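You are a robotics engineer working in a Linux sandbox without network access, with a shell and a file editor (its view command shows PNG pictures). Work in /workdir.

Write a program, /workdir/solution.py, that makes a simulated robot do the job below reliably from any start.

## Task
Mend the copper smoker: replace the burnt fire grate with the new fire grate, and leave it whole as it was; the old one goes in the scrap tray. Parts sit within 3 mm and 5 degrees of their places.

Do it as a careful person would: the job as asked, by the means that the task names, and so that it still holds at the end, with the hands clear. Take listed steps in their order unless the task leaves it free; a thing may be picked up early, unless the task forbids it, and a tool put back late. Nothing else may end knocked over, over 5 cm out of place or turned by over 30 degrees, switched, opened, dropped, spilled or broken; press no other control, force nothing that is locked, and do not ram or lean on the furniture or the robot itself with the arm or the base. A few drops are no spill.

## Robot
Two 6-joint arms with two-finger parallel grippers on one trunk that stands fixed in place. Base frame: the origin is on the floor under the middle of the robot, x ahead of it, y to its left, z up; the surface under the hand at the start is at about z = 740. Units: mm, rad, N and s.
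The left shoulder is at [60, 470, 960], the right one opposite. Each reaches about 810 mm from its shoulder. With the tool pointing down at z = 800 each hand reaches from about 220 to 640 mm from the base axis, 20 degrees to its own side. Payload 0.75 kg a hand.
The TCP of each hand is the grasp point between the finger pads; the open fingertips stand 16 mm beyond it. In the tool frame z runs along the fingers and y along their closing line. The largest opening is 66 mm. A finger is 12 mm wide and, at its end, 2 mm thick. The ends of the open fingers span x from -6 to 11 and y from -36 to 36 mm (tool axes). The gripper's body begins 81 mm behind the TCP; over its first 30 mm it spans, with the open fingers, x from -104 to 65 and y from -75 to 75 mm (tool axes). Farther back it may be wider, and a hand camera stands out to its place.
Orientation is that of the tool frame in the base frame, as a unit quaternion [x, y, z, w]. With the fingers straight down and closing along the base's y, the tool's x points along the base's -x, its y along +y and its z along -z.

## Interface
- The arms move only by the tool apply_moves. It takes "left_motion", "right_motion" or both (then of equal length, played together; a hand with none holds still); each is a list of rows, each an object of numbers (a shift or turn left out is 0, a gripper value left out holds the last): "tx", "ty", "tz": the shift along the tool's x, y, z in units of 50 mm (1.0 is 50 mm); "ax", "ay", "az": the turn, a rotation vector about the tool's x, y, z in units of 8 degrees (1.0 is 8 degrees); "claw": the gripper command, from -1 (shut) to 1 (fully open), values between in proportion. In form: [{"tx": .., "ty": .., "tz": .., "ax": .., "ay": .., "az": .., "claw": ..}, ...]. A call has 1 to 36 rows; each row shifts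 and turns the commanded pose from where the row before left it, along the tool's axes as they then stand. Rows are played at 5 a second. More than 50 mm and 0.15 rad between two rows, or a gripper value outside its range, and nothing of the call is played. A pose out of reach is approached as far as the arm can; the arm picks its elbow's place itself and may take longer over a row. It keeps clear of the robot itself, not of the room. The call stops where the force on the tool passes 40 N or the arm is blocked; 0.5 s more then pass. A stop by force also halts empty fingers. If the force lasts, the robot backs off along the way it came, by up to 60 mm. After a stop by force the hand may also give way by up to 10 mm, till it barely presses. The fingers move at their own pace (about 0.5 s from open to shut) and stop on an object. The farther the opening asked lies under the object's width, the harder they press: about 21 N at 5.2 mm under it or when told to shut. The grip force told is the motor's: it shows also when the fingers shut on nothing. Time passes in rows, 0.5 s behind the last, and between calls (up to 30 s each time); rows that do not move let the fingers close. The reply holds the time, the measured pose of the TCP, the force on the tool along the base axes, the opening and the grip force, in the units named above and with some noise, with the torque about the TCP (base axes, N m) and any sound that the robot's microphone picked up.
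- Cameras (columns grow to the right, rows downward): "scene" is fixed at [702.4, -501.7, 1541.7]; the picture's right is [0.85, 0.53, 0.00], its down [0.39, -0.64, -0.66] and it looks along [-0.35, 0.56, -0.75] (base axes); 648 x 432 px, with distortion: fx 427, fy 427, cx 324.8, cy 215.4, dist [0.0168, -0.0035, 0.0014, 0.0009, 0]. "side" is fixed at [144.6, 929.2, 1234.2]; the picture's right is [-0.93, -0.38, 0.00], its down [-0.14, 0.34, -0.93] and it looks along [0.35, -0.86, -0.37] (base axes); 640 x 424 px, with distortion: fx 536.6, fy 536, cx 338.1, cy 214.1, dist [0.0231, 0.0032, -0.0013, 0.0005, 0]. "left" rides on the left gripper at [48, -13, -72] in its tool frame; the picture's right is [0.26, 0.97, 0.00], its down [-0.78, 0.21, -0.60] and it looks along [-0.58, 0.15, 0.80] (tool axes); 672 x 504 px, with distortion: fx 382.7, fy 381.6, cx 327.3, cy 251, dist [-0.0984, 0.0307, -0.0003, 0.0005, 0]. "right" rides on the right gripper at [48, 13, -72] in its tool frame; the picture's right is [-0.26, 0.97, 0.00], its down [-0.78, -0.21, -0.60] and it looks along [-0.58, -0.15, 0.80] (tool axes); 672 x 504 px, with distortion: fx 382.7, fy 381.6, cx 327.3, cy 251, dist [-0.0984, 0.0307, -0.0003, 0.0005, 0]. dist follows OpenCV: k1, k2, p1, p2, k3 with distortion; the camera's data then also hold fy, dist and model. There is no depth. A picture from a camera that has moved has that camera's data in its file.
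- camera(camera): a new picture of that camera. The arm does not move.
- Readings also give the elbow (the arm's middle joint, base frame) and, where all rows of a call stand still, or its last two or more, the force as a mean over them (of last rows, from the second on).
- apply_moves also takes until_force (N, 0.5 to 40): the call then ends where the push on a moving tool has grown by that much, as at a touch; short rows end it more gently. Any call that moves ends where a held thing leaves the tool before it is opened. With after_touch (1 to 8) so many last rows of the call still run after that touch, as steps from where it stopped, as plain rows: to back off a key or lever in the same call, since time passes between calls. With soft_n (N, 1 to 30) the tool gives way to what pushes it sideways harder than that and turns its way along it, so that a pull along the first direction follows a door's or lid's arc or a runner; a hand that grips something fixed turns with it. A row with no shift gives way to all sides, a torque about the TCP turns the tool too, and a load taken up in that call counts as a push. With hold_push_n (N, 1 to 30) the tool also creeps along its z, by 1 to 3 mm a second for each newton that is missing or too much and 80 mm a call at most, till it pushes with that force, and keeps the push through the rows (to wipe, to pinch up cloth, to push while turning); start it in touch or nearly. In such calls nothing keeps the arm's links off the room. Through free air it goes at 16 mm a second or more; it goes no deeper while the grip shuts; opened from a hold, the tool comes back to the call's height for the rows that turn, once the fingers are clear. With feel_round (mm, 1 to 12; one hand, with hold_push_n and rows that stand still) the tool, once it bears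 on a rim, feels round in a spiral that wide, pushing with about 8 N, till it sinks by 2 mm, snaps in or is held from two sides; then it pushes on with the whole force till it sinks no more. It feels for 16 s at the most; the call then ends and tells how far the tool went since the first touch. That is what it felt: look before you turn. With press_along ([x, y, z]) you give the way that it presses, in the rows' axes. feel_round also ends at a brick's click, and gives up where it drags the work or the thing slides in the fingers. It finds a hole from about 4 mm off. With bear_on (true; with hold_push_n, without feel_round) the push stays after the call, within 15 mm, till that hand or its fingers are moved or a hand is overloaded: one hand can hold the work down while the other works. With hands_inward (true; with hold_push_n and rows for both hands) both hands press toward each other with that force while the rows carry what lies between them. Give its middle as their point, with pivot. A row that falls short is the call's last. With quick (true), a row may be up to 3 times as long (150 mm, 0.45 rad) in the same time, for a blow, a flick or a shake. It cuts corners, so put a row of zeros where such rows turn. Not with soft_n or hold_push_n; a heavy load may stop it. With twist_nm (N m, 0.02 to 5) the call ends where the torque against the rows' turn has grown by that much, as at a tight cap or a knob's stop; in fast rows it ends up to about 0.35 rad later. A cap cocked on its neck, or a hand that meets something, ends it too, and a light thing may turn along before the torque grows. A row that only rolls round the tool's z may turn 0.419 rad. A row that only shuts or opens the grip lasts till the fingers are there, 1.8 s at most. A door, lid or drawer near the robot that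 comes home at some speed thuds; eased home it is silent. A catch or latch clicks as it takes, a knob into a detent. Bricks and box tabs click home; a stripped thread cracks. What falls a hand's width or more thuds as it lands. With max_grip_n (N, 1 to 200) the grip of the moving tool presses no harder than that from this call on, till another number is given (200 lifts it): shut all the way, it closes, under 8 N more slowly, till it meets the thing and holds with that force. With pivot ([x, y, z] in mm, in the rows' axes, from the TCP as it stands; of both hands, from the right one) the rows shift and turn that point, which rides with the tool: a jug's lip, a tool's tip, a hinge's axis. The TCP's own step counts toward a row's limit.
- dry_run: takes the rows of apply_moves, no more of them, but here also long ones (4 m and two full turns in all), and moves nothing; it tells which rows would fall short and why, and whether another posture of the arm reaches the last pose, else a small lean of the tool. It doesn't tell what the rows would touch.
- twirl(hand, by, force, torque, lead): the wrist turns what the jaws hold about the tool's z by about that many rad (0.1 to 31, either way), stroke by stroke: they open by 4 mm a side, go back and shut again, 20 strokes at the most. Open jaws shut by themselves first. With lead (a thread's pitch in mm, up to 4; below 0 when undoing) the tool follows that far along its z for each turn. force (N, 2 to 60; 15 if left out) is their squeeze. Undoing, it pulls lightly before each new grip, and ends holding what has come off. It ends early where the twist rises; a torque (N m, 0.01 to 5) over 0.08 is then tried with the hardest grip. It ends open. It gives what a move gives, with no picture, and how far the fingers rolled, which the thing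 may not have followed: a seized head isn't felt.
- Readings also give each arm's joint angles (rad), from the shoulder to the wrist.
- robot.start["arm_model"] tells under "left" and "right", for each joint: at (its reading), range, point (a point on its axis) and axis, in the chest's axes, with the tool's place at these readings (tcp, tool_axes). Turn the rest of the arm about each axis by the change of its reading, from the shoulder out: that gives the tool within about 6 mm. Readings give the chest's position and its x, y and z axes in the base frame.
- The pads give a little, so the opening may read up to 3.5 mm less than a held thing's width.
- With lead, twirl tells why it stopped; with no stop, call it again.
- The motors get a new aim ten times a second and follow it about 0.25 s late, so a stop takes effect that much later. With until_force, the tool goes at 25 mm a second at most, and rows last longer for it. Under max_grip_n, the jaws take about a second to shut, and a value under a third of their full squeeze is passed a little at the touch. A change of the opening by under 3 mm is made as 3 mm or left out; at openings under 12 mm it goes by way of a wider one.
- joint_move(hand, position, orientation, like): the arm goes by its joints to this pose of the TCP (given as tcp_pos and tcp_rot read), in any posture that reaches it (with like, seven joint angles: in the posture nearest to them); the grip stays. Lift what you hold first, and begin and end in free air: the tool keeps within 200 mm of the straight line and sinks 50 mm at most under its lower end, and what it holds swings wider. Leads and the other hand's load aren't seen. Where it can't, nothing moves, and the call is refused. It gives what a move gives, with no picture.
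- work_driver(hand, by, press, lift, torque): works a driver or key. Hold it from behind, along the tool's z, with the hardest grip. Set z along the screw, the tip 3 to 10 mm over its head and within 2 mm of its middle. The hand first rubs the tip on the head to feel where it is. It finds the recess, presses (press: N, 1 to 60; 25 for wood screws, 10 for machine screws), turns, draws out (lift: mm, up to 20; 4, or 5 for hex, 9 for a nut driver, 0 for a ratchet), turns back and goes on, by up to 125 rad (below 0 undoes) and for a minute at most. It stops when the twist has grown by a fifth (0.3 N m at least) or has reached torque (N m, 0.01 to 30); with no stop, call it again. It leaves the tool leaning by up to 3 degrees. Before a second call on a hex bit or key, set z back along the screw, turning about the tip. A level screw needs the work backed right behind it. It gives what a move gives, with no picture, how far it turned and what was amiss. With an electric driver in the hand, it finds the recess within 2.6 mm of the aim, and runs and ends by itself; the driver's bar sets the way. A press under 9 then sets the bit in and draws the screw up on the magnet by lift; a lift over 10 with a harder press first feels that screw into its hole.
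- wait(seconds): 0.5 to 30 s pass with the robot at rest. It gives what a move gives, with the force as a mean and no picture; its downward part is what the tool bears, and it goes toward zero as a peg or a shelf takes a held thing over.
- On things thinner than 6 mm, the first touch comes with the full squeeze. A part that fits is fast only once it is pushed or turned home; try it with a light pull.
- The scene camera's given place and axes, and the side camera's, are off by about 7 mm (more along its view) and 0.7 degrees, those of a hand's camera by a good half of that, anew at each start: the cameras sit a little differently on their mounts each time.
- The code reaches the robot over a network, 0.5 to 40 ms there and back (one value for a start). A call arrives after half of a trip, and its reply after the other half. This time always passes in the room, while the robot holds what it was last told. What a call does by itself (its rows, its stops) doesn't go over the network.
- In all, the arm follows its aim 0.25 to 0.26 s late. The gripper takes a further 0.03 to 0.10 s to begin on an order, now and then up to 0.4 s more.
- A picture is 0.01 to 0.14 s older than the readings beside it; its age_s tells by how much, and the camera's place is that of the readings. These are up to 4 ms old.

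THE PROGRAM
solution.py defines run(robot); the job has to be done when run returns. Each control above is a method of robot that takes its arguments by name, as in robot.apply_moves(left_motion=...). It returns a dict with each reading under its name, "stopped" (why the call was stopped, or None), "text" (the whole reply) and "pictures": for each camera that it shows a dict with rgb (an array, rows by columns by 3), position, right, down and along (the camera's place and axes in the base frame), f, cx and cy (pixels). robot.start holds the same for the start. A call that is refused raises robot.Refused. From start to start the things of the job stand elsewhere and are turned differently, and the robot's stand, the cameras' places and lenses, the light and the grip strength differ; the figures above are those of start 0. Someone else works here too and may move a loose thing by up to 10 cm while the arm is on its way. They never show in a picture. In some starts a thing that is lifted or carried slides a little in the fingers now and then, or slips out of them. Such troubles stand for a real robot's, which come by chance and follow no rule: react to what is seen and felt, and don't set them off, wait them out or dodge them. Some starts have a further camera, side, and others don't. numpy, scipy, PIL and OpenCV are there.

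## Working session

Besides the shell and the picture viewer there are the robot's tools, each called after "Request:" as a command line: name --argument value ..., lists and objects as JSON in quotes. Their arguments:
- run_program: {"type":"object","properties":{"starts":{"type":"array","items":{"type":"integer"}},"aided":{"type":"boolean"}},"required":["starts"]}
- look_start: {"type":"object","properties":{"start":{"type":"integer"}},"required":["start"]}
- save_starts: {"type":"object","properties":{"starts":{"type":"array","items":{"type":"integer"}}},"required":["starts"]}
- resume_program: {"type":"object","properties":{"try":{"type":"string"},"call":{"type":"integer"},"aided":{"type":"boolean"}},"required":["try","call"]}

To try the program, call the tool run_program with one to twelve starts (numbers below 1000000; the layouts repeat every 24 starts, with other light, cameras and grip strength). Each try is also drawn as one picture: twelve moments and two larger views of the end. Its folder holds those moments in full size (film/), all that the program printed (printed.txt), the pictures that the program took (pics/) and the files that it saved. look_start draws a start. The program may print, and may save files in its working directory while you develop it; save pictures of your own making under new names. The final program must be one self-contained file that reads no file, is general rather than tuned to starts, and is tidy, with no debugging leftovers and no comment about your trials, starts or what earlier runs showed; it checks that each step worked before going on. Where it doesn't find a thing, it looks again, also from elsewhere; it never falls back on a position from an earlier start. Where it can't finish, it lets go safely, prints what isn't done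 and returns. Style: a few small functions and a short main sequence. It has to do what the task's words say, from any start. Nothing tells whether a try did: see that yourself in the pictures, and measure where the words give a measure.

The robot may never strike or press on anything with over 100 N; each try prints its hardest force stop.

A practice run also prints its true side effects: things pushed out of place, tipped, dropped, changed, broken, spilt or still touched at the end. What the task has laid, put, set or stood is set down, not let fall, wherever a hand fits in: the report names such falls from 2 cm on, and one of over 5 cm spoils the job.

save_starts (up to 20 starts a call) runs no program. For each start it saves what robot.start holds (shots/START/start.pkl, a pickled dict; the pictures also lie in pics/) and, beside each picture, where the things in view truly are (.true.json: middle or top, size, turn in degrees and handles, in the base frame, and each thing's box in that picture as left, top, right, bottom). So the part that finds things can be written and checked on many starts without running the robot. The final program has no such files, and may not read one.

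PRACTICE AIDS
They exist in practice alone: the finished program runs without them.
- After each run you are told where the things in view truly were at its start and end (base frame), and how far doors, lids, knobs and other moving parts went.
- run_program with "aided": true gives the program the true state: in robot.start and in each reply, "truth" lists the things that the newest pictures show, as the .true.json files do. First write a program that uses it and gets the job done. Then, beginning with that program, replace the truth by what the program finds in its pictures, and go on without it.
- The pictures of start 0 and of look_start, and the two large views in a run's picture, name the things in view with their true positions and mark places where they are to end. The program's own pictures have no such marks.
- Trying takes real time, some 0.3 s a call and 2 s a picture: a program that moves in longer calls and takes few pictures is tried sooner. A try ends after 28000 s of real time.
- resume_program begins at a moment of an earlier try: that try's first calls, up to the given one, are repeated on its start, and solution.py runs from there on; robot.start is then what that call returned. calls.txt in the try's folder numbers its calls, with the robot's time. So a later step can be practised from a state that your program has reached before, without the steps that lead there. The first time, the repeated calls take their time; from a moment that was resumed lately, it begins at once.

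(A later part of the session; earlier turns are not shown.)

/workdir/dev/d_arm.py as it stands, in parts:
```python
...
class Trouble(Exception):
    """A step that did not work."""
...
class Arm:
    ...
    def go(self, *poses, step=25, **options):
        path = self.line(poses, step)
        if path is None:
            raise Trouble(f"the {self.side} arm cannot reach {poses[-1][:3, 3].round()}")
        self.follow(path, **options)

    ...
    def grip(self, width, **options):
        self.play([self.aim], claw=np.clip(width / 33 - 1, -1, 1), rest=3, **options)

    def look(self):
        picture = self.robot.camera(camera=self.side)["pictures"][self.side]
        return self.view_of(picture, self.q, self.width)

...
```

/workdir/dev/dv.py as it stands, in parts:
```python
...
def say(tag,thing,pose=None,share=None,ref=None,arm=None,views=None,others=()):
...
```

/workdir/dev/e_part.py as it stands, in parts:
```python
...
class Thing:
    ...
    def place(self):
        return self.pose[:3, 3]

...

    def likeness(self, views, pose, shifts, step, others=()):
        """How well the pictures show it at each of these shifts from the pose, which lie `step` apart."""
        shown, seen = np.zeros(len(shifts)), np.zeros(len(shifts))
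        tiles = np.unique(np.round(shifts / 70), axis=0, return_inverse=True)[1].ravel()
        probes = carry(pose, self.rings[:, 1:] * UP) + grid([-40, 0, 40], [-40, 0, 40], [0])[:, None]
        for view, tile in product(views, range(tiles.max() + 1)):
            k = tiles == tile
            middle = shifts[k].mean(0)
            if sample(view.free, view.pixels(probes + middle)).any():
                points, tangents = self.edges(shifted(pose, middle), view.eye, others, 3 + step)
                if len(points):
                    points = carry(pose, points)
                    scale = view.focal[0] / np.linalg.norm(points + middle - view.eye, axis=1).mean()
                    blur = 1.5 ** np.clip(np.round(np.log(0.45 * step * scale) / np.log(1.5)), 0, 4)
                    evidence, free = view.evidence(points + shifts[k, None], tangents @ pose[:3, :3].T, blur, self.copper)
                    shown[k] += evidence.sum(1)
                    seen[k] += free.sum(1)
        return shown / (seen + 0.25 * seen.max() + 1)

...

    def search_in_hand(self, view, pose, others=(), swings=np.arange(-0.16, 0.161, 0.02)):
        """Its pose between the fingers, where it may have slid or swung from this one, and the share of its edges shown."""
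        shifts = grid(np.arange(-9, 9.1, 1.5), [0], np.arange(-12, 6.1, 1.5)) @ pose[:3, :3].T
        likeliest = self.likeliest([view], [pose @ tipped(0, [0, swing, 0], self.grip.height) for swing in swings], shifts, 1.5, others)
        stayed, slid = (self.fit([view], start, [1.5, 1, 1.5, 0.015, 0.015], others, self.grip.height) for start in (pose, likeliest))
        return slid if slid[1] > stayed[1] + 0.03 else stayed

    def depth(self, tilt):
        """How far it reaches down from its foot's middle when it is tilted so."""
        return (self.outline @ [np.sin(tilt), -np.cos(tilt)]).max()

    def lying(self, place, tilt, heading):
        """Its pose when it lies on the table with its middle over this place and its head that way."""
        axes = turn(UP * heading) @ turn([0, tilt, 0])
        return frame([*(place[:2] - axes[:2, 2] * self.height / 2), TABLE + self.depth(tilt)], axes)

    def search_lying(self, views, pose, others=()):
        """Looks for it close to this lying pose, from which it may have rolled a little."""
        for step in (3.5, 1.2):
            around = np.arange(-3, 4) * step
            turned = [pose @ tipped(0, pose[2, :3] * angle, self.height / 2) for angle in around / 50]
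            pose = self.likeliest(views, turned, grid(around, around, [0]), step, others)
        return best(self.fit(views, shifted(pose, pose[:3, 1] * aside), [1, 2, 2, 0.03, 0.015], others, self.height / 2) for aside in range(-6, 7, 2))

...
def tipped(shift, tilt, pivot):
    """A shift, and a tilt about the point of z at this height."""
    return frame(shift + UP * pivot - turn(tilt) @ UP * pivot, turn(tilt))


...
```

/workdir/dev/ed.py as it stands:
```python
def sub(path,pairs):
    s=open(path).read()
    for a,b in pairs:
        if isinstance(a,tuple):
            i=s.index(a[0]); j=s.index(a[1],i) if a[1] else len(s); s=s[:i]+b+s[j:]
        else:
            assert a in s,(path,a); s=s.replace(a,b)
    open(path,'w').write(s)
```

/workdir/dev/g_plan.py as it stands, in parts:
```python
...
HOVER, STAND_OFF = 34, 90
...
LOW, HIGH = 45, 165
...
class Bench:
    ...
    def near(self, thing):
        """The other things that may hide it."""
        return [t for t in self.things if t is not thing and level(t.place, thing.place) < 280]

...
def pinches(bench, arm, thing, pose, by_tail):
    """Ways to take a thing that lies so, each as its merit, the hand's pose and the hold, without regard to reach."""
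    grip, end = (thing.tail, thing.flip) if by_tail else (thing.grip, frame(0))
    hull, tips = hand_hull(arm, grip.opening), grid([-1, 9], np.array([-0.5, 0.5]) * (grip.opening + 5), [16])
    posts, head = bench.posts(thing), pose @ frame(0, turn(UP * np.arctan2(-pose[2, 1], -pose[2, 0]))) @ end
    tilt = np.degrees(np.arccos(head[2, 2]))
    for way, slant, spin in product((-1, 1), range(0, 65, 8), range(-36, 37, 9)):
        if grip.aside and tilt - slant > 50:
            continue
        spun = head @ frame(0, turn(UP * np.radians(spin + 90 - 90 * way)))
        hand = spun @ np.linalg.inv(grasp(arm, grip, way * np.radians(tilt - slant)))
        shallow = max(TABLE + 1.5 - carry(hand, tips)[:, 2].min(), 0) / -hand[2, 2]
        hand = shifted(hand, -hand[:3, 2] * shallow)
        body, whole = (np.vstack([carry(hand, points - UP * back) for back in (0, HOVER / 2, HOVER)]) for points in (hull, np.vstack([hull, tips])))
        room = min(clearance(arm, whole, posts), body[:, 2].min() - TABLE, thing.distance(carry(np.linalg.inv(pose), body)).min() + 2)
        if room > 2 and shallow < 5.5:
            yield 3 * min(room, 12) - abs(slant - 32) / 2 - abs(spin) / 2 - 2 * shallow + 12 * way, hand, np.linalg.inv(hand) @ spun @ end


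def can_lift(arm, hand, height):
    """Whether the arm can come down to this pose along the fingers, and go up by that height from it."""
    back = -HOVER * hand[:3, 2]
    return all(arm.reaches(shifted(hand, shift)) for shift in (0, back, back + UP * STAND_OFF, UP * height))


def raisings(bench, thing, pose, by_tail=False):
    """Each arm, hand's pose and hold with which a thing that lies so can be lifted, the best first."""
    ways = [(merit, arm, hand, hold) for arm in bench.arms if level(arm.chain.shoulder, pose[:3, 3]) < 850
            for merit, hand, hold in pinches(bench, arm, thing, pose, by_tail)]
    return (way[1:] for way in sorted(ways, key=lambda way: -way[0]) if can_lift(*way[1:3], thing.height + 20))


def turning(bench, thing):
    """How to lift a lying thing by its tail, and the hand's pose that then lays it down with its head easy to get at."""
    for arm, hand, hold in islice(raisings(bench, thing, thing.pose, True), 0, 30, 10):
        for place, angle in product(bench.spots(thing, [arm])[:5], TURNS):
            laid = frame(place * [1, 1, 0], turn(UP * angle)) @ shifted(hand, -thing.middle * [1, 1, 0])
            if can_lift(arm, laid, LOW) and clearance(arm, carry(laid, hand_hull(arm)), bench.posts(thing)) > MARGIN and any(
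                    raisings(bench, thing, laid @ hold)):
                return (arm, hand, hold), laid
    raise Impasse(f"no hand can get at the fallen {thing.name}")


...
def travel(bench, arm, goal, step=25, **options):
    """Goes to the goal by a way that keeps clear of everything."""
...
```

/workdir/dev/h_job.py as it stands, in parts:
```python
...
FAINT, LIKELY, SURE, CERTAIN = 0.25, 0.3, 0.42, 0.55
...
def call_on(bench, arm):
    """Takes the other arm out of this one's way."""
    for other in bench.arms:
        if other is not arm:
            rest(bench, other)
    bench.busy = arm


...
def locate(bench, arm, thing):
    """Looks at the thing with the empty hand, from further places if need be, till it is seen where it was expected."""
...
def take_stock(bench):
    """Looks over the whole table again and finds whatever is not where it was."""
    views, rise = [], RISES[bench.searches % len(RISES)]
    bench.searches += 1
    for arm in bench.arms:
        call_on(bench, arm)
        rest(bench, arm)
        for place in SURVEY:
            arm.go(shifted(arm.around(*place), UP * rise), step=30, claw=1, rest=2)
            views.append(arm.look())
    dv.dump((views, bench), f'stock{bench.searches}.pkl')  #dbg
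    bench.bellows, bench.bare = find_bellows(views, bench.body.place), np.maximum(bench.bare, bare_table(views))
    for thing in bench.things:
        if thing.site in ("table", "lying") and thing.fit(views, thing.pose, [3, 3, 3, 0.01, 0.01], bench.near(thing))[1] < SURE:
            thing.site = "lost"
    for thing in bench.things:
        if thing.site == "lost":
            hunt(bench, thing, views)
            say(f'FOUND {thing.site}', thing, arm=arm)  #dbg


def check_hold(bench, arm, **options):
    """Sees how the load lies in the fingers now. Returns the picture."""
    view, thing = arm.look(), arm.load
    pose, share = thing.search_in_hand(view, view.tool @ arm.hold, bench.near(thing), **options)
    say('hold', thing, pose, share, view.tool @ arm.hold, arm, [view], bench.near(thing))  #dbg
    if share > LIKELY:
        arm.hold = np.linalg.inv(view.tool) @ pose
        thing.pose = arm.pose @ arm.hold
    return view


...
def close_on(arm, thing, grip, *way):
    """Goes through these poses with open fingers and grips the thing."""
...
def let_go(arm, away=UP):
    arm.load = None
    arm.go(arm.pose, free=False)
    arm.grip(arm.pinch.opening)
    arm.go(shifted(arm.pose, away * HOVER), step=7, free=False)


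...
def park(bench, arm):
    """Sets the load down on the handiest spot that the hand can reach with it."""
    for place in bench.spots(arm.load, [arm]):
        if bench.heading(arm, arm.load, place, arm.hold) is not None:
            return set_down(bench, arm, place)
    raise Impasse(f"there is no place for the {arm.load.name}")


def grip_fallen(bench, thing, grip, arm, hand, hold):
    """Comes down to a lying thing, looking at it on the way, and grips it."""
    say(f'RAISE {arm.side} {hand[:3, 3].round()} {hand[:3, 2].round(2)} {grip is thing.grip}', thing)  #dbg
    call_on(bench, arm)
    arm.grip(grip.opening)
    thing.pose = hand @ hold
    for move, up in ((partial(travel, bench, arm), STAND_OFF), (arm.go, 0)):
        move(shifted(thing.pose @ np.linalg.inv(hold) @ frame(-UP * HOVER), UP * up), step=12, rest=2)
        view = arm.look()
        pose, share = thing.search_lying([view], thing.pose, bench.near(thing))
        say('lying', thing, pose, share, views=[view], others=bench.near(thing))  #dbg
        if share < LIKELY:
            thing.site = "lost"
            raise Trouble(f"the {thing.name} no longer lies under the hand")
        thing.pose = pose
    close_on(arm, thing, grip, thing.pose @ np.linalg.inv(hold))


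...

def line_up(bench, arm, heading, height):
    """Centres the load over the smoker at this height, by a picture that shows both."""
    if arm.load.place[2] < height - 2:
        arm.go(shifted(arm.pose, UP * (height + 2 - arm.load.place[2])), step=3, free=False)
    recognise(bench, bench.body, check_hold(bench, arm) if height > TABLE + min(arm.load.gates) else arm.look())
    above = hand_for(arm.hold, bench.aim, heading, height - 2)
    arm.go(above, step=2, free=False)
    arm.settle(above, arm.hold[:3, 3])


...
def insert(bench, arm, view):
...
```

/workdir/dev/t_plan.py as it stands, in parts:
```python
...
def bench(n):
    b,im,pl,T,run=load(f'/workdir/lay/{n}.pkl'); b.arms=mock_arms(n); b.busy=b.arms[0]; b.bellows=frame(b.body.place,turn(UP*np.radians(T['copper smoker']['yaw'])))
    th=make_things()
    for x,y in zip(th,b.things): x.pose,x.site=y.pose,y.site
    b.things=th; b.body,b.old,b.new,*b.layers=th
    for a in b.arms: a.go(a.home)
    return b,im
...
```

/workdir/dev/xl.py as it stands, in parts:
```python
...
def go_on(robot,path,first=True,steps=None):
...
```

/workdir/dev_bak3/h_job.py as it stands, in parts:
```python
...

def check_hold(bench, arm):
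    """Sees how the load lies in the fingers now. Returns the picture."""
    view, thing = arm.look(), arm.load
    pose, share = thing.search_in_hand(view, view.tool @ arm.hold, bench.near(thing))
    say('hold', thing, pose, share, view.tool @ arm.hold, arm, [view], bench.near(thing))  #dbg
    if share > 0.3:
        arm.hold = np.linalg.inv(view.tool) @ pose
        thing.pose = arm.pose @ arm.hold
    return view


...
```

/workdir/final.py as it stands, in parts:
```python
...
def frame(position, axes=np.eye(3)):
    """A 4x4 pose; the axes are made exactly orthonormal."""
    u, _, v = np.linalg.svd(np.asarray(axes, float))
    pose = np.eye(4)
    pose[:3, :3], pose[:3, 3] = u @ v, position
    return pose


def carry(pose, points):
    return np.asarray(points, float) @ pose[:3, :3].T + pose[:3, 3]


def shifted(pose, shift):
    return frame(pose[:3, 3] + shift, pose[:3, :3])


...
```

```bash
cd /workdir && ./py - <<'E'
from ed import sub
sub('/workdir/dev/e_part.py',[
(('    def depth(self','    def lying(self'),''),
('''        return frame([*(place[:2] - axes[:2, 2] * self.height / 2), TABLE + self.depth(tilt)], axes)''',
'''        depth = (self.outline @ [np.sin(tilt), -np.cos(tilt)]).max()
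        return frame([*(place[:2] - axes[:2, 2] * self.height / 2), TABLE + depth], axes)'''),
('others=(), swings=np.arange(-0.16, 0.161, 0.02)):','others=()):'),
('''        likeliest = self.likeliest([view], [pose @ tipped(0, [0, swing, 0], self.grip.height) for swing in swings], shifts, 1.5, others)
''','''        swung = [pose @ tipped(0, [0, swing, 0], self.grip.height) for swing in np.arange(-0.16, 0.161, 0.02)]
        likeliest = self.likeliest([view], swung, shifts, 1.5, others)
'''),
])
sub('/workdir/dev/g_plan.py',[
('''        if room > 2 and shallow < 5.5:
''','''        stands = by_tail or carry(np.linalg.inv(spun) @ hand, hull)[:, 2].min() > 12
        if room > 2 and shallow < 5.5 and stands:
'''),
('+ 12 * way, hand','+ 5 * way, hand'),
])
sub('/workdir/dev/h_job.py',[
('def check_hold(bench, arm, **options):','def check_hold(bench, arm):'),
('bench.near(thing), **options)','bench.near(thing))'),
(('def grip_fallen(','def line_up('),'''def lift_fallen(bench, thing, grip, arm, hand, hold):
    """Comes down to a lying thing, looking at it on the way, grips it and lifts it."""
    say(f'RAISE {arm.side} {hand[:3, 3].round()} {hand[:3, 2].round(2)} {grip is thing.grip}', thing)  #dbg
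    call_on(bench, arm)
    arm.grip(grip.opening)
    thing.pose, seen = hand @ hold, False
    for move, up in ((partial(travel, bench, arm), STAND_OFF), (arm.go, 0)):
        move(shifted(thing.pose @ np.linalg.inv(hold) @ frame(-UP * HOVER), UP * up), step=12, rest=2)
        view = arm.look()
        pose, share = thing.search_lying([view], thing.pose, bench.near(thing))
        say('lying', thing, pose, share, views=[view], others=bench.near(thing))  #dbg
        if share > LIKELY:
            thing.pose, seen = pose, True
    if not seen:
        thing.site = "lost"
        raise Trouble(f"the {thing.name} no longer lies under the hand")
    close_on(arm, thing, grip, thing.pose @ np.linalg.inv(hold))
    arm.go(shifted(arm.pose, UP * LOW), step=6, free=False)


def stand_up(bench, thing):
    """Stands a fallen thing on the table again. If its head is out of reach, it is only laid another way round."""
    way = next(raisings(bench, thing, thing.pose), None)
    if way:
        lift_fallen(bench, thing, thing.grip, *way)
        park(bench, bench.busy)
        locate(bench, bench.busy, thing)
        say(f'TRUTH {thing.site}', thing, arm=bench.busy)  #dbg
    else:
        (arm, *way), laid = turning(bench, thing)
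        lift_fallen(bench, thing, thing.tail, arm, *way)
        travel(bench, arm, shifted(laid, UP * LOW), step=15)
        arm.go(shifted(laid, UP * 10), shifted(laid, UP * 2), step=4, free=False)
        thing.site = "lying"
        let_go(arm, -laid[:3, 2])
        arm.go(shifted(arm.pose, UP * STAND_OFF))
        say(f'TRUTH {thing.site}', thing, arm=bench.busy)  #dbg


''')])
sub('/workdir/dev/g_plan.py',[
('''def can_lift(arm, hand, height):
    """Whether the arm can come down to this pose along the fingers, and go up by that height from it."""''','''def can_lift(arm, hand):
    """Whether the arm can come down to this pose along the fingers, and go up from it."""'''),
('back + UP * STAND_OFF, UP * height))','back + UP * STAND_OFF, UP * STAND_OFF))'),
('can_lift(*way[1:3], thing.height + 20)','can_lift(*way[1:3])'),
('can_lift(arm, laid, LOW)','can_lift(arm, laid)'),
])
E
(timeout 550 ./py dev/t_mc3.py 0 4 > /tmp/m1.txt 2>&1 &  timeout 550 ./py dev/t_mc3.py 4 8 > /tmp/m2.txt 2>&1; wait); tail -qn1 /tmp/m1.txt /tmp/m2.txt; grep -h "nopark\|FAIL" /tmp/m1.txt /tmp/m2.txt | grep -v "^lin"; cat /tmp/m1.txt /tmp/m2.txt | awk '{print $NF+0}' | sort -n | tail -3
```

```text
[(('fue', 'FAIL'), 1), (('fue', 'ok'), 11), (('fue', 'turn'), 4), (('fun', 'FAIL'), 2), (('fun', 'ok'), 6), (('fun', 'turn'), 8), (('lin', 'FAIL'), 9), (('lin', 'ok'), 4), (('lin', 'turn'), 3), (('new', 'ok'), 7), (('new', 'turn'), 9)]
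[(('fue', 'FAIL'), 2), (('fue', 'ok'), 9), (('fue', 'turn'), 5), (('fun', 'ok'), 4), (('fun', 'turn'), 12), (('lin', 'FAIL'), 7), (('lin', 'ok'), 4), (('lin', 'turn'), 5), (('new', 'FAIL'), 1), (('new', 'ok'), 8), (('new', 'turn'), 7)]
fun FAIL [384. 272.] -50 380 2  14s
fue FAIL [442. 364.] 120 397 6  2s
fun FAIL [399. 374.] -50 352 66  32s
[(('fue', 'FAIL'), 1), (('fue', 'ok'), 11), (('fue', 'turn'), 4), (('fun', 'FAIL'), 2), (('fun', 'ok'), 6), (('fun', 'turn'), 8), (('lin', 'FAIL'), 9), (('lin', 'ok'), 4), (('lin', 'turn'), 3), (('new', 'ok'), 7), (('new', 'turn'), 9)]
new FAIL [268. 113.] 158 413 0  2s
fue FAIL [399. 359.] 91 357 34  5s
fue FAIL [286. 228.] -124 331 14  4s
[(('fue', 'FAIL'), 2), (('fue', 'ok'), 9), (('fue', 'turn'), 5), (('fun', 'ok'), 4), (('fun', 'turn'), 12), (('lin', 'FAIL'), 7), (('lin', 'ok'), 4), (('lin', 'turn'), 5), (('new', 'FAIL'), 1), (('new', 'ok'), 8), (('new', 'turn'), 7)]
17
22
32
```

Request:
resume_program --try "055_start40" --call 124 --aided true

```text
start 40: the program ran to its end; ended at 361 s after 44 calls; force stops 0; side effects: none; picture: runs/058_start40/film.png
truly, at the start (base frame, mm): copper smoker middle [454.0, 116.0, 807.0], turned -16.0 degrees; new fire grate middle [573.0, -72.0, 810.0], turned -171.0 degrees; smoker funnel top middle [422.0, 125.0, 905.0], turned -16.0 degrees; scrap tray top [422.0, -335.0, 744.0], turned -62.0 degrees; scrap tray middle [422.0, -335.0, 757.0], turned -62.0 degrees
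truly, at the end (base frame, mm): copper smoker middle [454.0, 116.0, 807.0], turned -16.0 degrees; new fire grate middle [354.0, -146.0, 810.0], turned -45.0 degrees; smoker funnel top middle [422.0, 125.0, 905.0], turned -16.0 degrees; scrap tray top [422.0, -335.0, 744.0], turned -62.0 degrees; scrap tray middle [422.0, -335.0, 757.0], turned -62.0 degrees
no way
```

```bash
cd /workdir && grep -v "^low" runs/058_start40/log.txt | cut -c1-130 | head -50; cat > solution.py <<'E'
import sys; sys.path.insert(0,'/workdir/dev')
from xl import *
def run(robot): go_on(robot,'/workdir/runs/039_start62/ck530.pkl',first=False)
E
```

```text
RAISE right [ 436. -333.  783.] [-0.15  0.51 -0.85] True new
lying new @397.9 -201.3 778.6 d(0.3 -0.1 0.2) t(16.5 -54.9) 0.49
lying new @395.3 -202.1 778.6 d(-2.6 -0.8 -0.1) t(17.2 -54.6) 0.28
grip new @397.8 -200.6 778.7 d(-0.2 0.7 0.1) t(16.4 -54.9) 12.80 F(-0.5 -0.2 3.6) n133 
hold new @371.7 -155.0 785.5 d(-0.5 0.9 -0.5) t(0.0 -0.4) 0.25 F(1.1 0.4 3.7) n137 
rec new @369.3 -156.7 742.1 d(-2.0 -2.8 1.3) t(-0.1 -0.1) 0.72
TRUTH table new F(-7.2 -7.6 -2.6) n145  true 374.0 -154.0 740.0 t0 body 421.8 125.2 740.0 t0 me 369.3 -156.7 742.1
rec new @369.2 -156.4 741.5 d(-0.1 0.3 -0.6) t(-0.1 -0.0) 0.71
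rec new @369.5 -156.5 740.8 d(0.3 -0.1 -0.7) t(-0.0 0.0) 0.66
grip new @369.3 -156.6 740.6 d(-0.2 -0.1 -0.2) t(-0.1 0.0) 12.90 F(-0.9 -1.2 5.2) n153 
hold new @368.1 -157.6 780.5 d(1.0 0.9 -0.6) t(0.3 0.2) 0.72 F(0.3 1.1 -7.1) n156 
hold new @351.1 -147.5 783.0 d(-0.0 -0.0 -0.1) t(0.1 0.4) 0.72 F(7.5 8.4 -2.7) n158 
CK 164 smo
rec new @349.5 -149.0 742.4 d(-0.8 -1.3 2.4) t(-0.1 -0.1) 0.76
FOUND table new F(8.2 10.7 -0.1) n168  true 354.0 -146.0 740.0 t0 body 421.8 125.2 740.0 t0 me 349.5 -149.0 742.4
```

Request:
resume_program --try "039_start62" --call 530 --aided true

```text
start 62: the program ran to its end; ended at 1638 s after 401 calls; force stops 0; side effects: none; picture: runs/059_start62/film.png
truly, at the start (base frame, mm): copper smoker middle [442.0, 125.0, 807.0], turned 25.0 degrees; new fire grate middle [391.0, -102.0, 810.0], turned 66.0 degrees; smoker funnel top middle [412.0, 110.0, 905.0], turned 25.0 degrees; scrap tray top [496.0, -255.0, 744.0], turned -86.0 degrees; scrap tray middle [496.0, -255.0, 757.0], turned -86.0 degrees
truly, at the end (base frame, mm): copper smoker middle [428.0, 121.0, 807.0], turned 26.0 degrees; new fire grate middle [398.0, 108.0, 814.0], turned 105.0 degrees; steel fire liner middle [396.0, 106.0, 820.0], turned 31.0 degrees; fuel cartridge middle [401.0, 110.0, 829.0], turned 25.0 degrees; spark screen middle [403.0, 111.0, 898.0], turned 26.0 degrees; smoker funnel top middle [321.0, -20.0, 777.0], turned 31.0 degrees; burnt fire grate middle [499.0, -256.0, 814.0], turned -30.0 degrees; scrap tray top [496.0, -255.0, 744.0], turned -86.0 degrees; scrap tray middle [496.0, -255.0, 757.0], turned -86.0 degrees; smoker leaflet middle [690.0, 435.0, 873.0], turned -89.0 degrees
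Mishap: the funnel top does not come down
  !! 605 stopped in row 12 (left hand): the held thing left the tool; the commanded pose is now the measured one {} []
SLIP funnel top [392. 103. 925.] 1118.7
Mishap: the funnel top slipped out of the fingers
Mishap: the funnel top is no longer under the hand
Mishap: the funnel top is no longer under the hand
Mishap: the funnel top is no longer under the hand
Mishap: the funnel top is no longer under the hand
Mishap: the funnel top is no longer under the hand
Mishap: the funnel top is no longer under the hand
Mishap: the funnel top is no longer under the hand
Mishap: the funnel top is no longer under the hand
Mishap: the funnel top is no longer under the hand
Mishap: the funnel top is no longer under the hand
Mishap: the funnel top is no longer under the hand
Mishap: the funnel top is no longer under the hand
Mishap: the funnel top is no longer under the hand
Mishap: the funnel top is no longer under the hand
Mishap: the funnel top is no longer under the hand
Mishap: the funnel top is no longer under the hand
Mishap: the funnel top is no longer under the hand
Mishap: the funnel top is no longer under the hand
Mishap: the funnel top is no longer under the hand
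Mishap: the funnel top is no longer under the hand
Mishap: the funnel top is no longer under the hand
Mishap: the funnel top is no longer under the hand
Mishap: the funnel top is no longer under the hand
Mishap: the funnel top is no longer under the hand
Mishap: the funnel top is no longer under the hand
Mishap: the funnel top is no longer under the hand
Mishap: the funnel top is no longer under the hand
Mishap: the funnel top is no longer under the hand
Mishap: the funnel top is no longer under the hand
Mishap: the funnel top is no longer under the hand
Mishap: the funnel top is no longer under the hand
Not done: the funnel top is not in place in the smoker.
```

```bash
cd /workdir && grep -v "^low\|^press" runs/059_start62/log.txt | cut -c1-130 | head -50
```

```text
CK 530 smo
RAISE left [368. 231. 808.] [ 0.58 -0.27 -0.77] False fun
lying fun @384.6 273.8 801.9 d(1.0 0.7 -0.2) t(45.5 -23.6) 0.63
lying fun @385.3 273.9 802.1 d(0.7 0.1 0.3) t(46.2 -22.7) 0.55
grip fun @386.6 273.5 802.0 d(1.3 -0.5 -0.1) t(46.4 -22.6) 2.20 F(-3.8 1.2 2.4) n540 
TRUTH lying fun F(0.5 -0.2 -6.1) n547  true 381.0 363.0 696.0 t118 body 397.9 106.3 740.0 t0 me 338.3 383.6 803.3
CK 547 smo
RAISE left [434. 361. 763.] [-0.4   0.09 -0.91] True fun
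lying fun @331.3 366.3 803.3 d(-6.9 -17.3 0.1) t(51.0 -2.3) 0.69
lying fun @330.2 368.2 803.3 d(-1.1 1.8 -0.0) t(50.8 -2.9) 0.42
grip fun @330.7 368.2 803.4 d(0.4 0.0 0.1) t(50.9 -2.9) 24.40 F(-2.7 0.4 -0.1) n557 
hold fun @345.6 397.6 790.5 d(7.4 10.8 5.8) t(-1.9 -2.2) 0.37 F(-2.3 6.0 3.3) n561 
hold fun @338.1 387.5 751.9 d(-0.2 -0.5 -0.3) t(-0.1 -0.5) 0.43 F(3.7 -4.3 -10.7) n566 
hold fun @336.8 389.5 751.8 d(0.0 -0.0 -0.3) t(0.4 -1.0) 0.39 F(3.2 -3.3 -9.9) n570 
MISHAP the funnel top does not come down smo
hold fun @335.5 390.9 781.1 d(0.2 0.2 -0.2) t(0.5 -1.0) 0.40 F(0.1 1.7 0.3) n577 
hold fun @336.5 389.9 782.3 d(-0.1 -0.1 -0.1) t(0.5 -0.5) 0.42 F(2.7 -6.0 -8.4) n579 
rec fun @333.3 379.4 740.0 d(-5.9 -8.9 0.0) t(-0.0 0.1) 0.76
FOUND table fun F(-7.1 1.3 -2.8) n587  true 332.0 378.0 740.0 t0 body 397.9 106.3 740.0 t0 me 333.3 379.4 740.0
CK 587 smo
PLAN left 0 [399. 108. 848.] fun
rec fun @333.4 379.4 738.5 d(0.1 0.0 -1.5) t(-0.0 0.1) 0.78
rec fun @332.8 379.2 740.1 d(-0.6 -0.2 1.6) t(0.0 0.2) 0.69
grip fun @332.8 379.7 739.9 d(-0.0 0.5 -0.2) t(0.0 0.2) 23.80 F(0.9 0.5 6.9) n594 
hold fun @334.0 379.7 771.9 d(4.1 -1.6 -11.4) t(-2.6 0.9) 0.25 F(0.1 1.5 -7.6) n597 
hold fun @287.3 72.8 917.1 d(1.3 -4.0 -12.0) t(-1.0 2.6) 0.22 F(-4.9 9.3 -5.0) n600 
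rec smo @398.8 108.3 740.0 d(-0.4 -0.0 -0.0) t(-0.0 0.0) 0.40
WIDE smo @398.3 108.1 740.0 d(-0.8 -0.1 -0.0) t(0.0 -0.0) 0.40
hold fun @284.1 160.0 915.2 d(0.5 -3.0 -12.6) t(-0.5 1.8) 0.22 F(6.5 -10.5 2.8) n602 
rec smo @394.0 109.7 740.0 d(-5.1 1.4 -0.0) t(-0.0 -0.0) 0.03
WIDE smo @498.4 153.1 740.0 d(99.3 44.8 -0.0) t(0.0 -0.0) 0.20
hold fun @314.5 30.3 919.3 d(1.0 -2.5 -11.8) t(-0.9 2.1) 0.22 F(-9.5 16.0 -8.6) n604 
rec smo @399.1 108.1 740.0 d(-0.1 -0.2 -0.0) t(0.0 0.0) 0.50
WIDE smo @399.1 108.1 740.0 d(-0.1 -0.2 -0.0) t(0.0 0.0) 0.50
MISHAP the funnel top slipped out of the fingers smo
rec fun @394.0 107.3 850.3 d(2.1 4.1 2.3) t(-0.0 0.0) 0.25
WIDE fun @398.8 108.4 847.6 d(6.9 5.2 -0.4) t(0.0 -0.0) 0.31
rec fun @389.9 106.5 849.2 d(-2.0 3.3 1.2) t(-0.0 -0.0) 0.25
WIDE fun @386.6 126.5 845.6 d(-5.3 23.4 -2.4) t(-0.0 -0.0) 0.34
rec fun @393.4 103.0 843.9 d(1.5 -0.2 -4.1) t(0.0 0.0) 0.35
WIDE fun @400.3 114.2 850.5 d(8.4 11.0 2.5) t(-0.0 -0.0) 0.45
 + smo @402.4 123.1 740.0 d(-5.0 4.0 -0.0) t(-0.0 -0.0) 0.13
FOUND askew fun F(-12.7 7.7 -8.8) n614  true 321.0 -20.0 695.0 t118 body 397.9 106.3 740.0 t0 me 400.3 114.2 850.5
CK 614 smo
PLAN left 0 [407. 119. 848.] fun
rec fun @398.8 108.2 845.8 d(-1.4 -6.0 -4.8) t(0.0 -0.0) 0.29
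WIDE fun @406.0 111.5 843.5 d(5.7 -2.7 -7.0) t(-0.0 -0.0) 0.26
rec fun @403.1 116.4 845.4 d(2.8 2.2 -5.1) t(-0.0 -0.0) 0.24
WIDE fun @387.7 126.7 843.7 d(-12.5 12.5 -6.8) t(-0.0 0.0) 0.35
rec fun @400.3 113.3 843.7 d(0.0 -0.9 -6.8) t(0.0 0.0) 0.44
```

```bash
cd /workdir; wc -l dev/[a-i]_*.py; ls runs | tail -20
```

```text
   96 dev/a_kin.py
  151 dev/b_see.py
  152 dev/c_cal.py
  137 dev/c_cal_old.py
  230 dev/d_arm.py
  204 dev/e_part.py
   67 dev/f_table.py
  323 dev/g_plan.py
  434 dev/h_job.py
   47 dev/i_main.py
 1841 total
043_start66
044_start57
045_start57
046_start57
047_start61
048_start61
049_start62
050_start62
051_start62
052_start62
053_start62
054_start40
054_start44
054_start51
054_start55
055_start40
056_start40
057_start40
058_start40
059_start62
```

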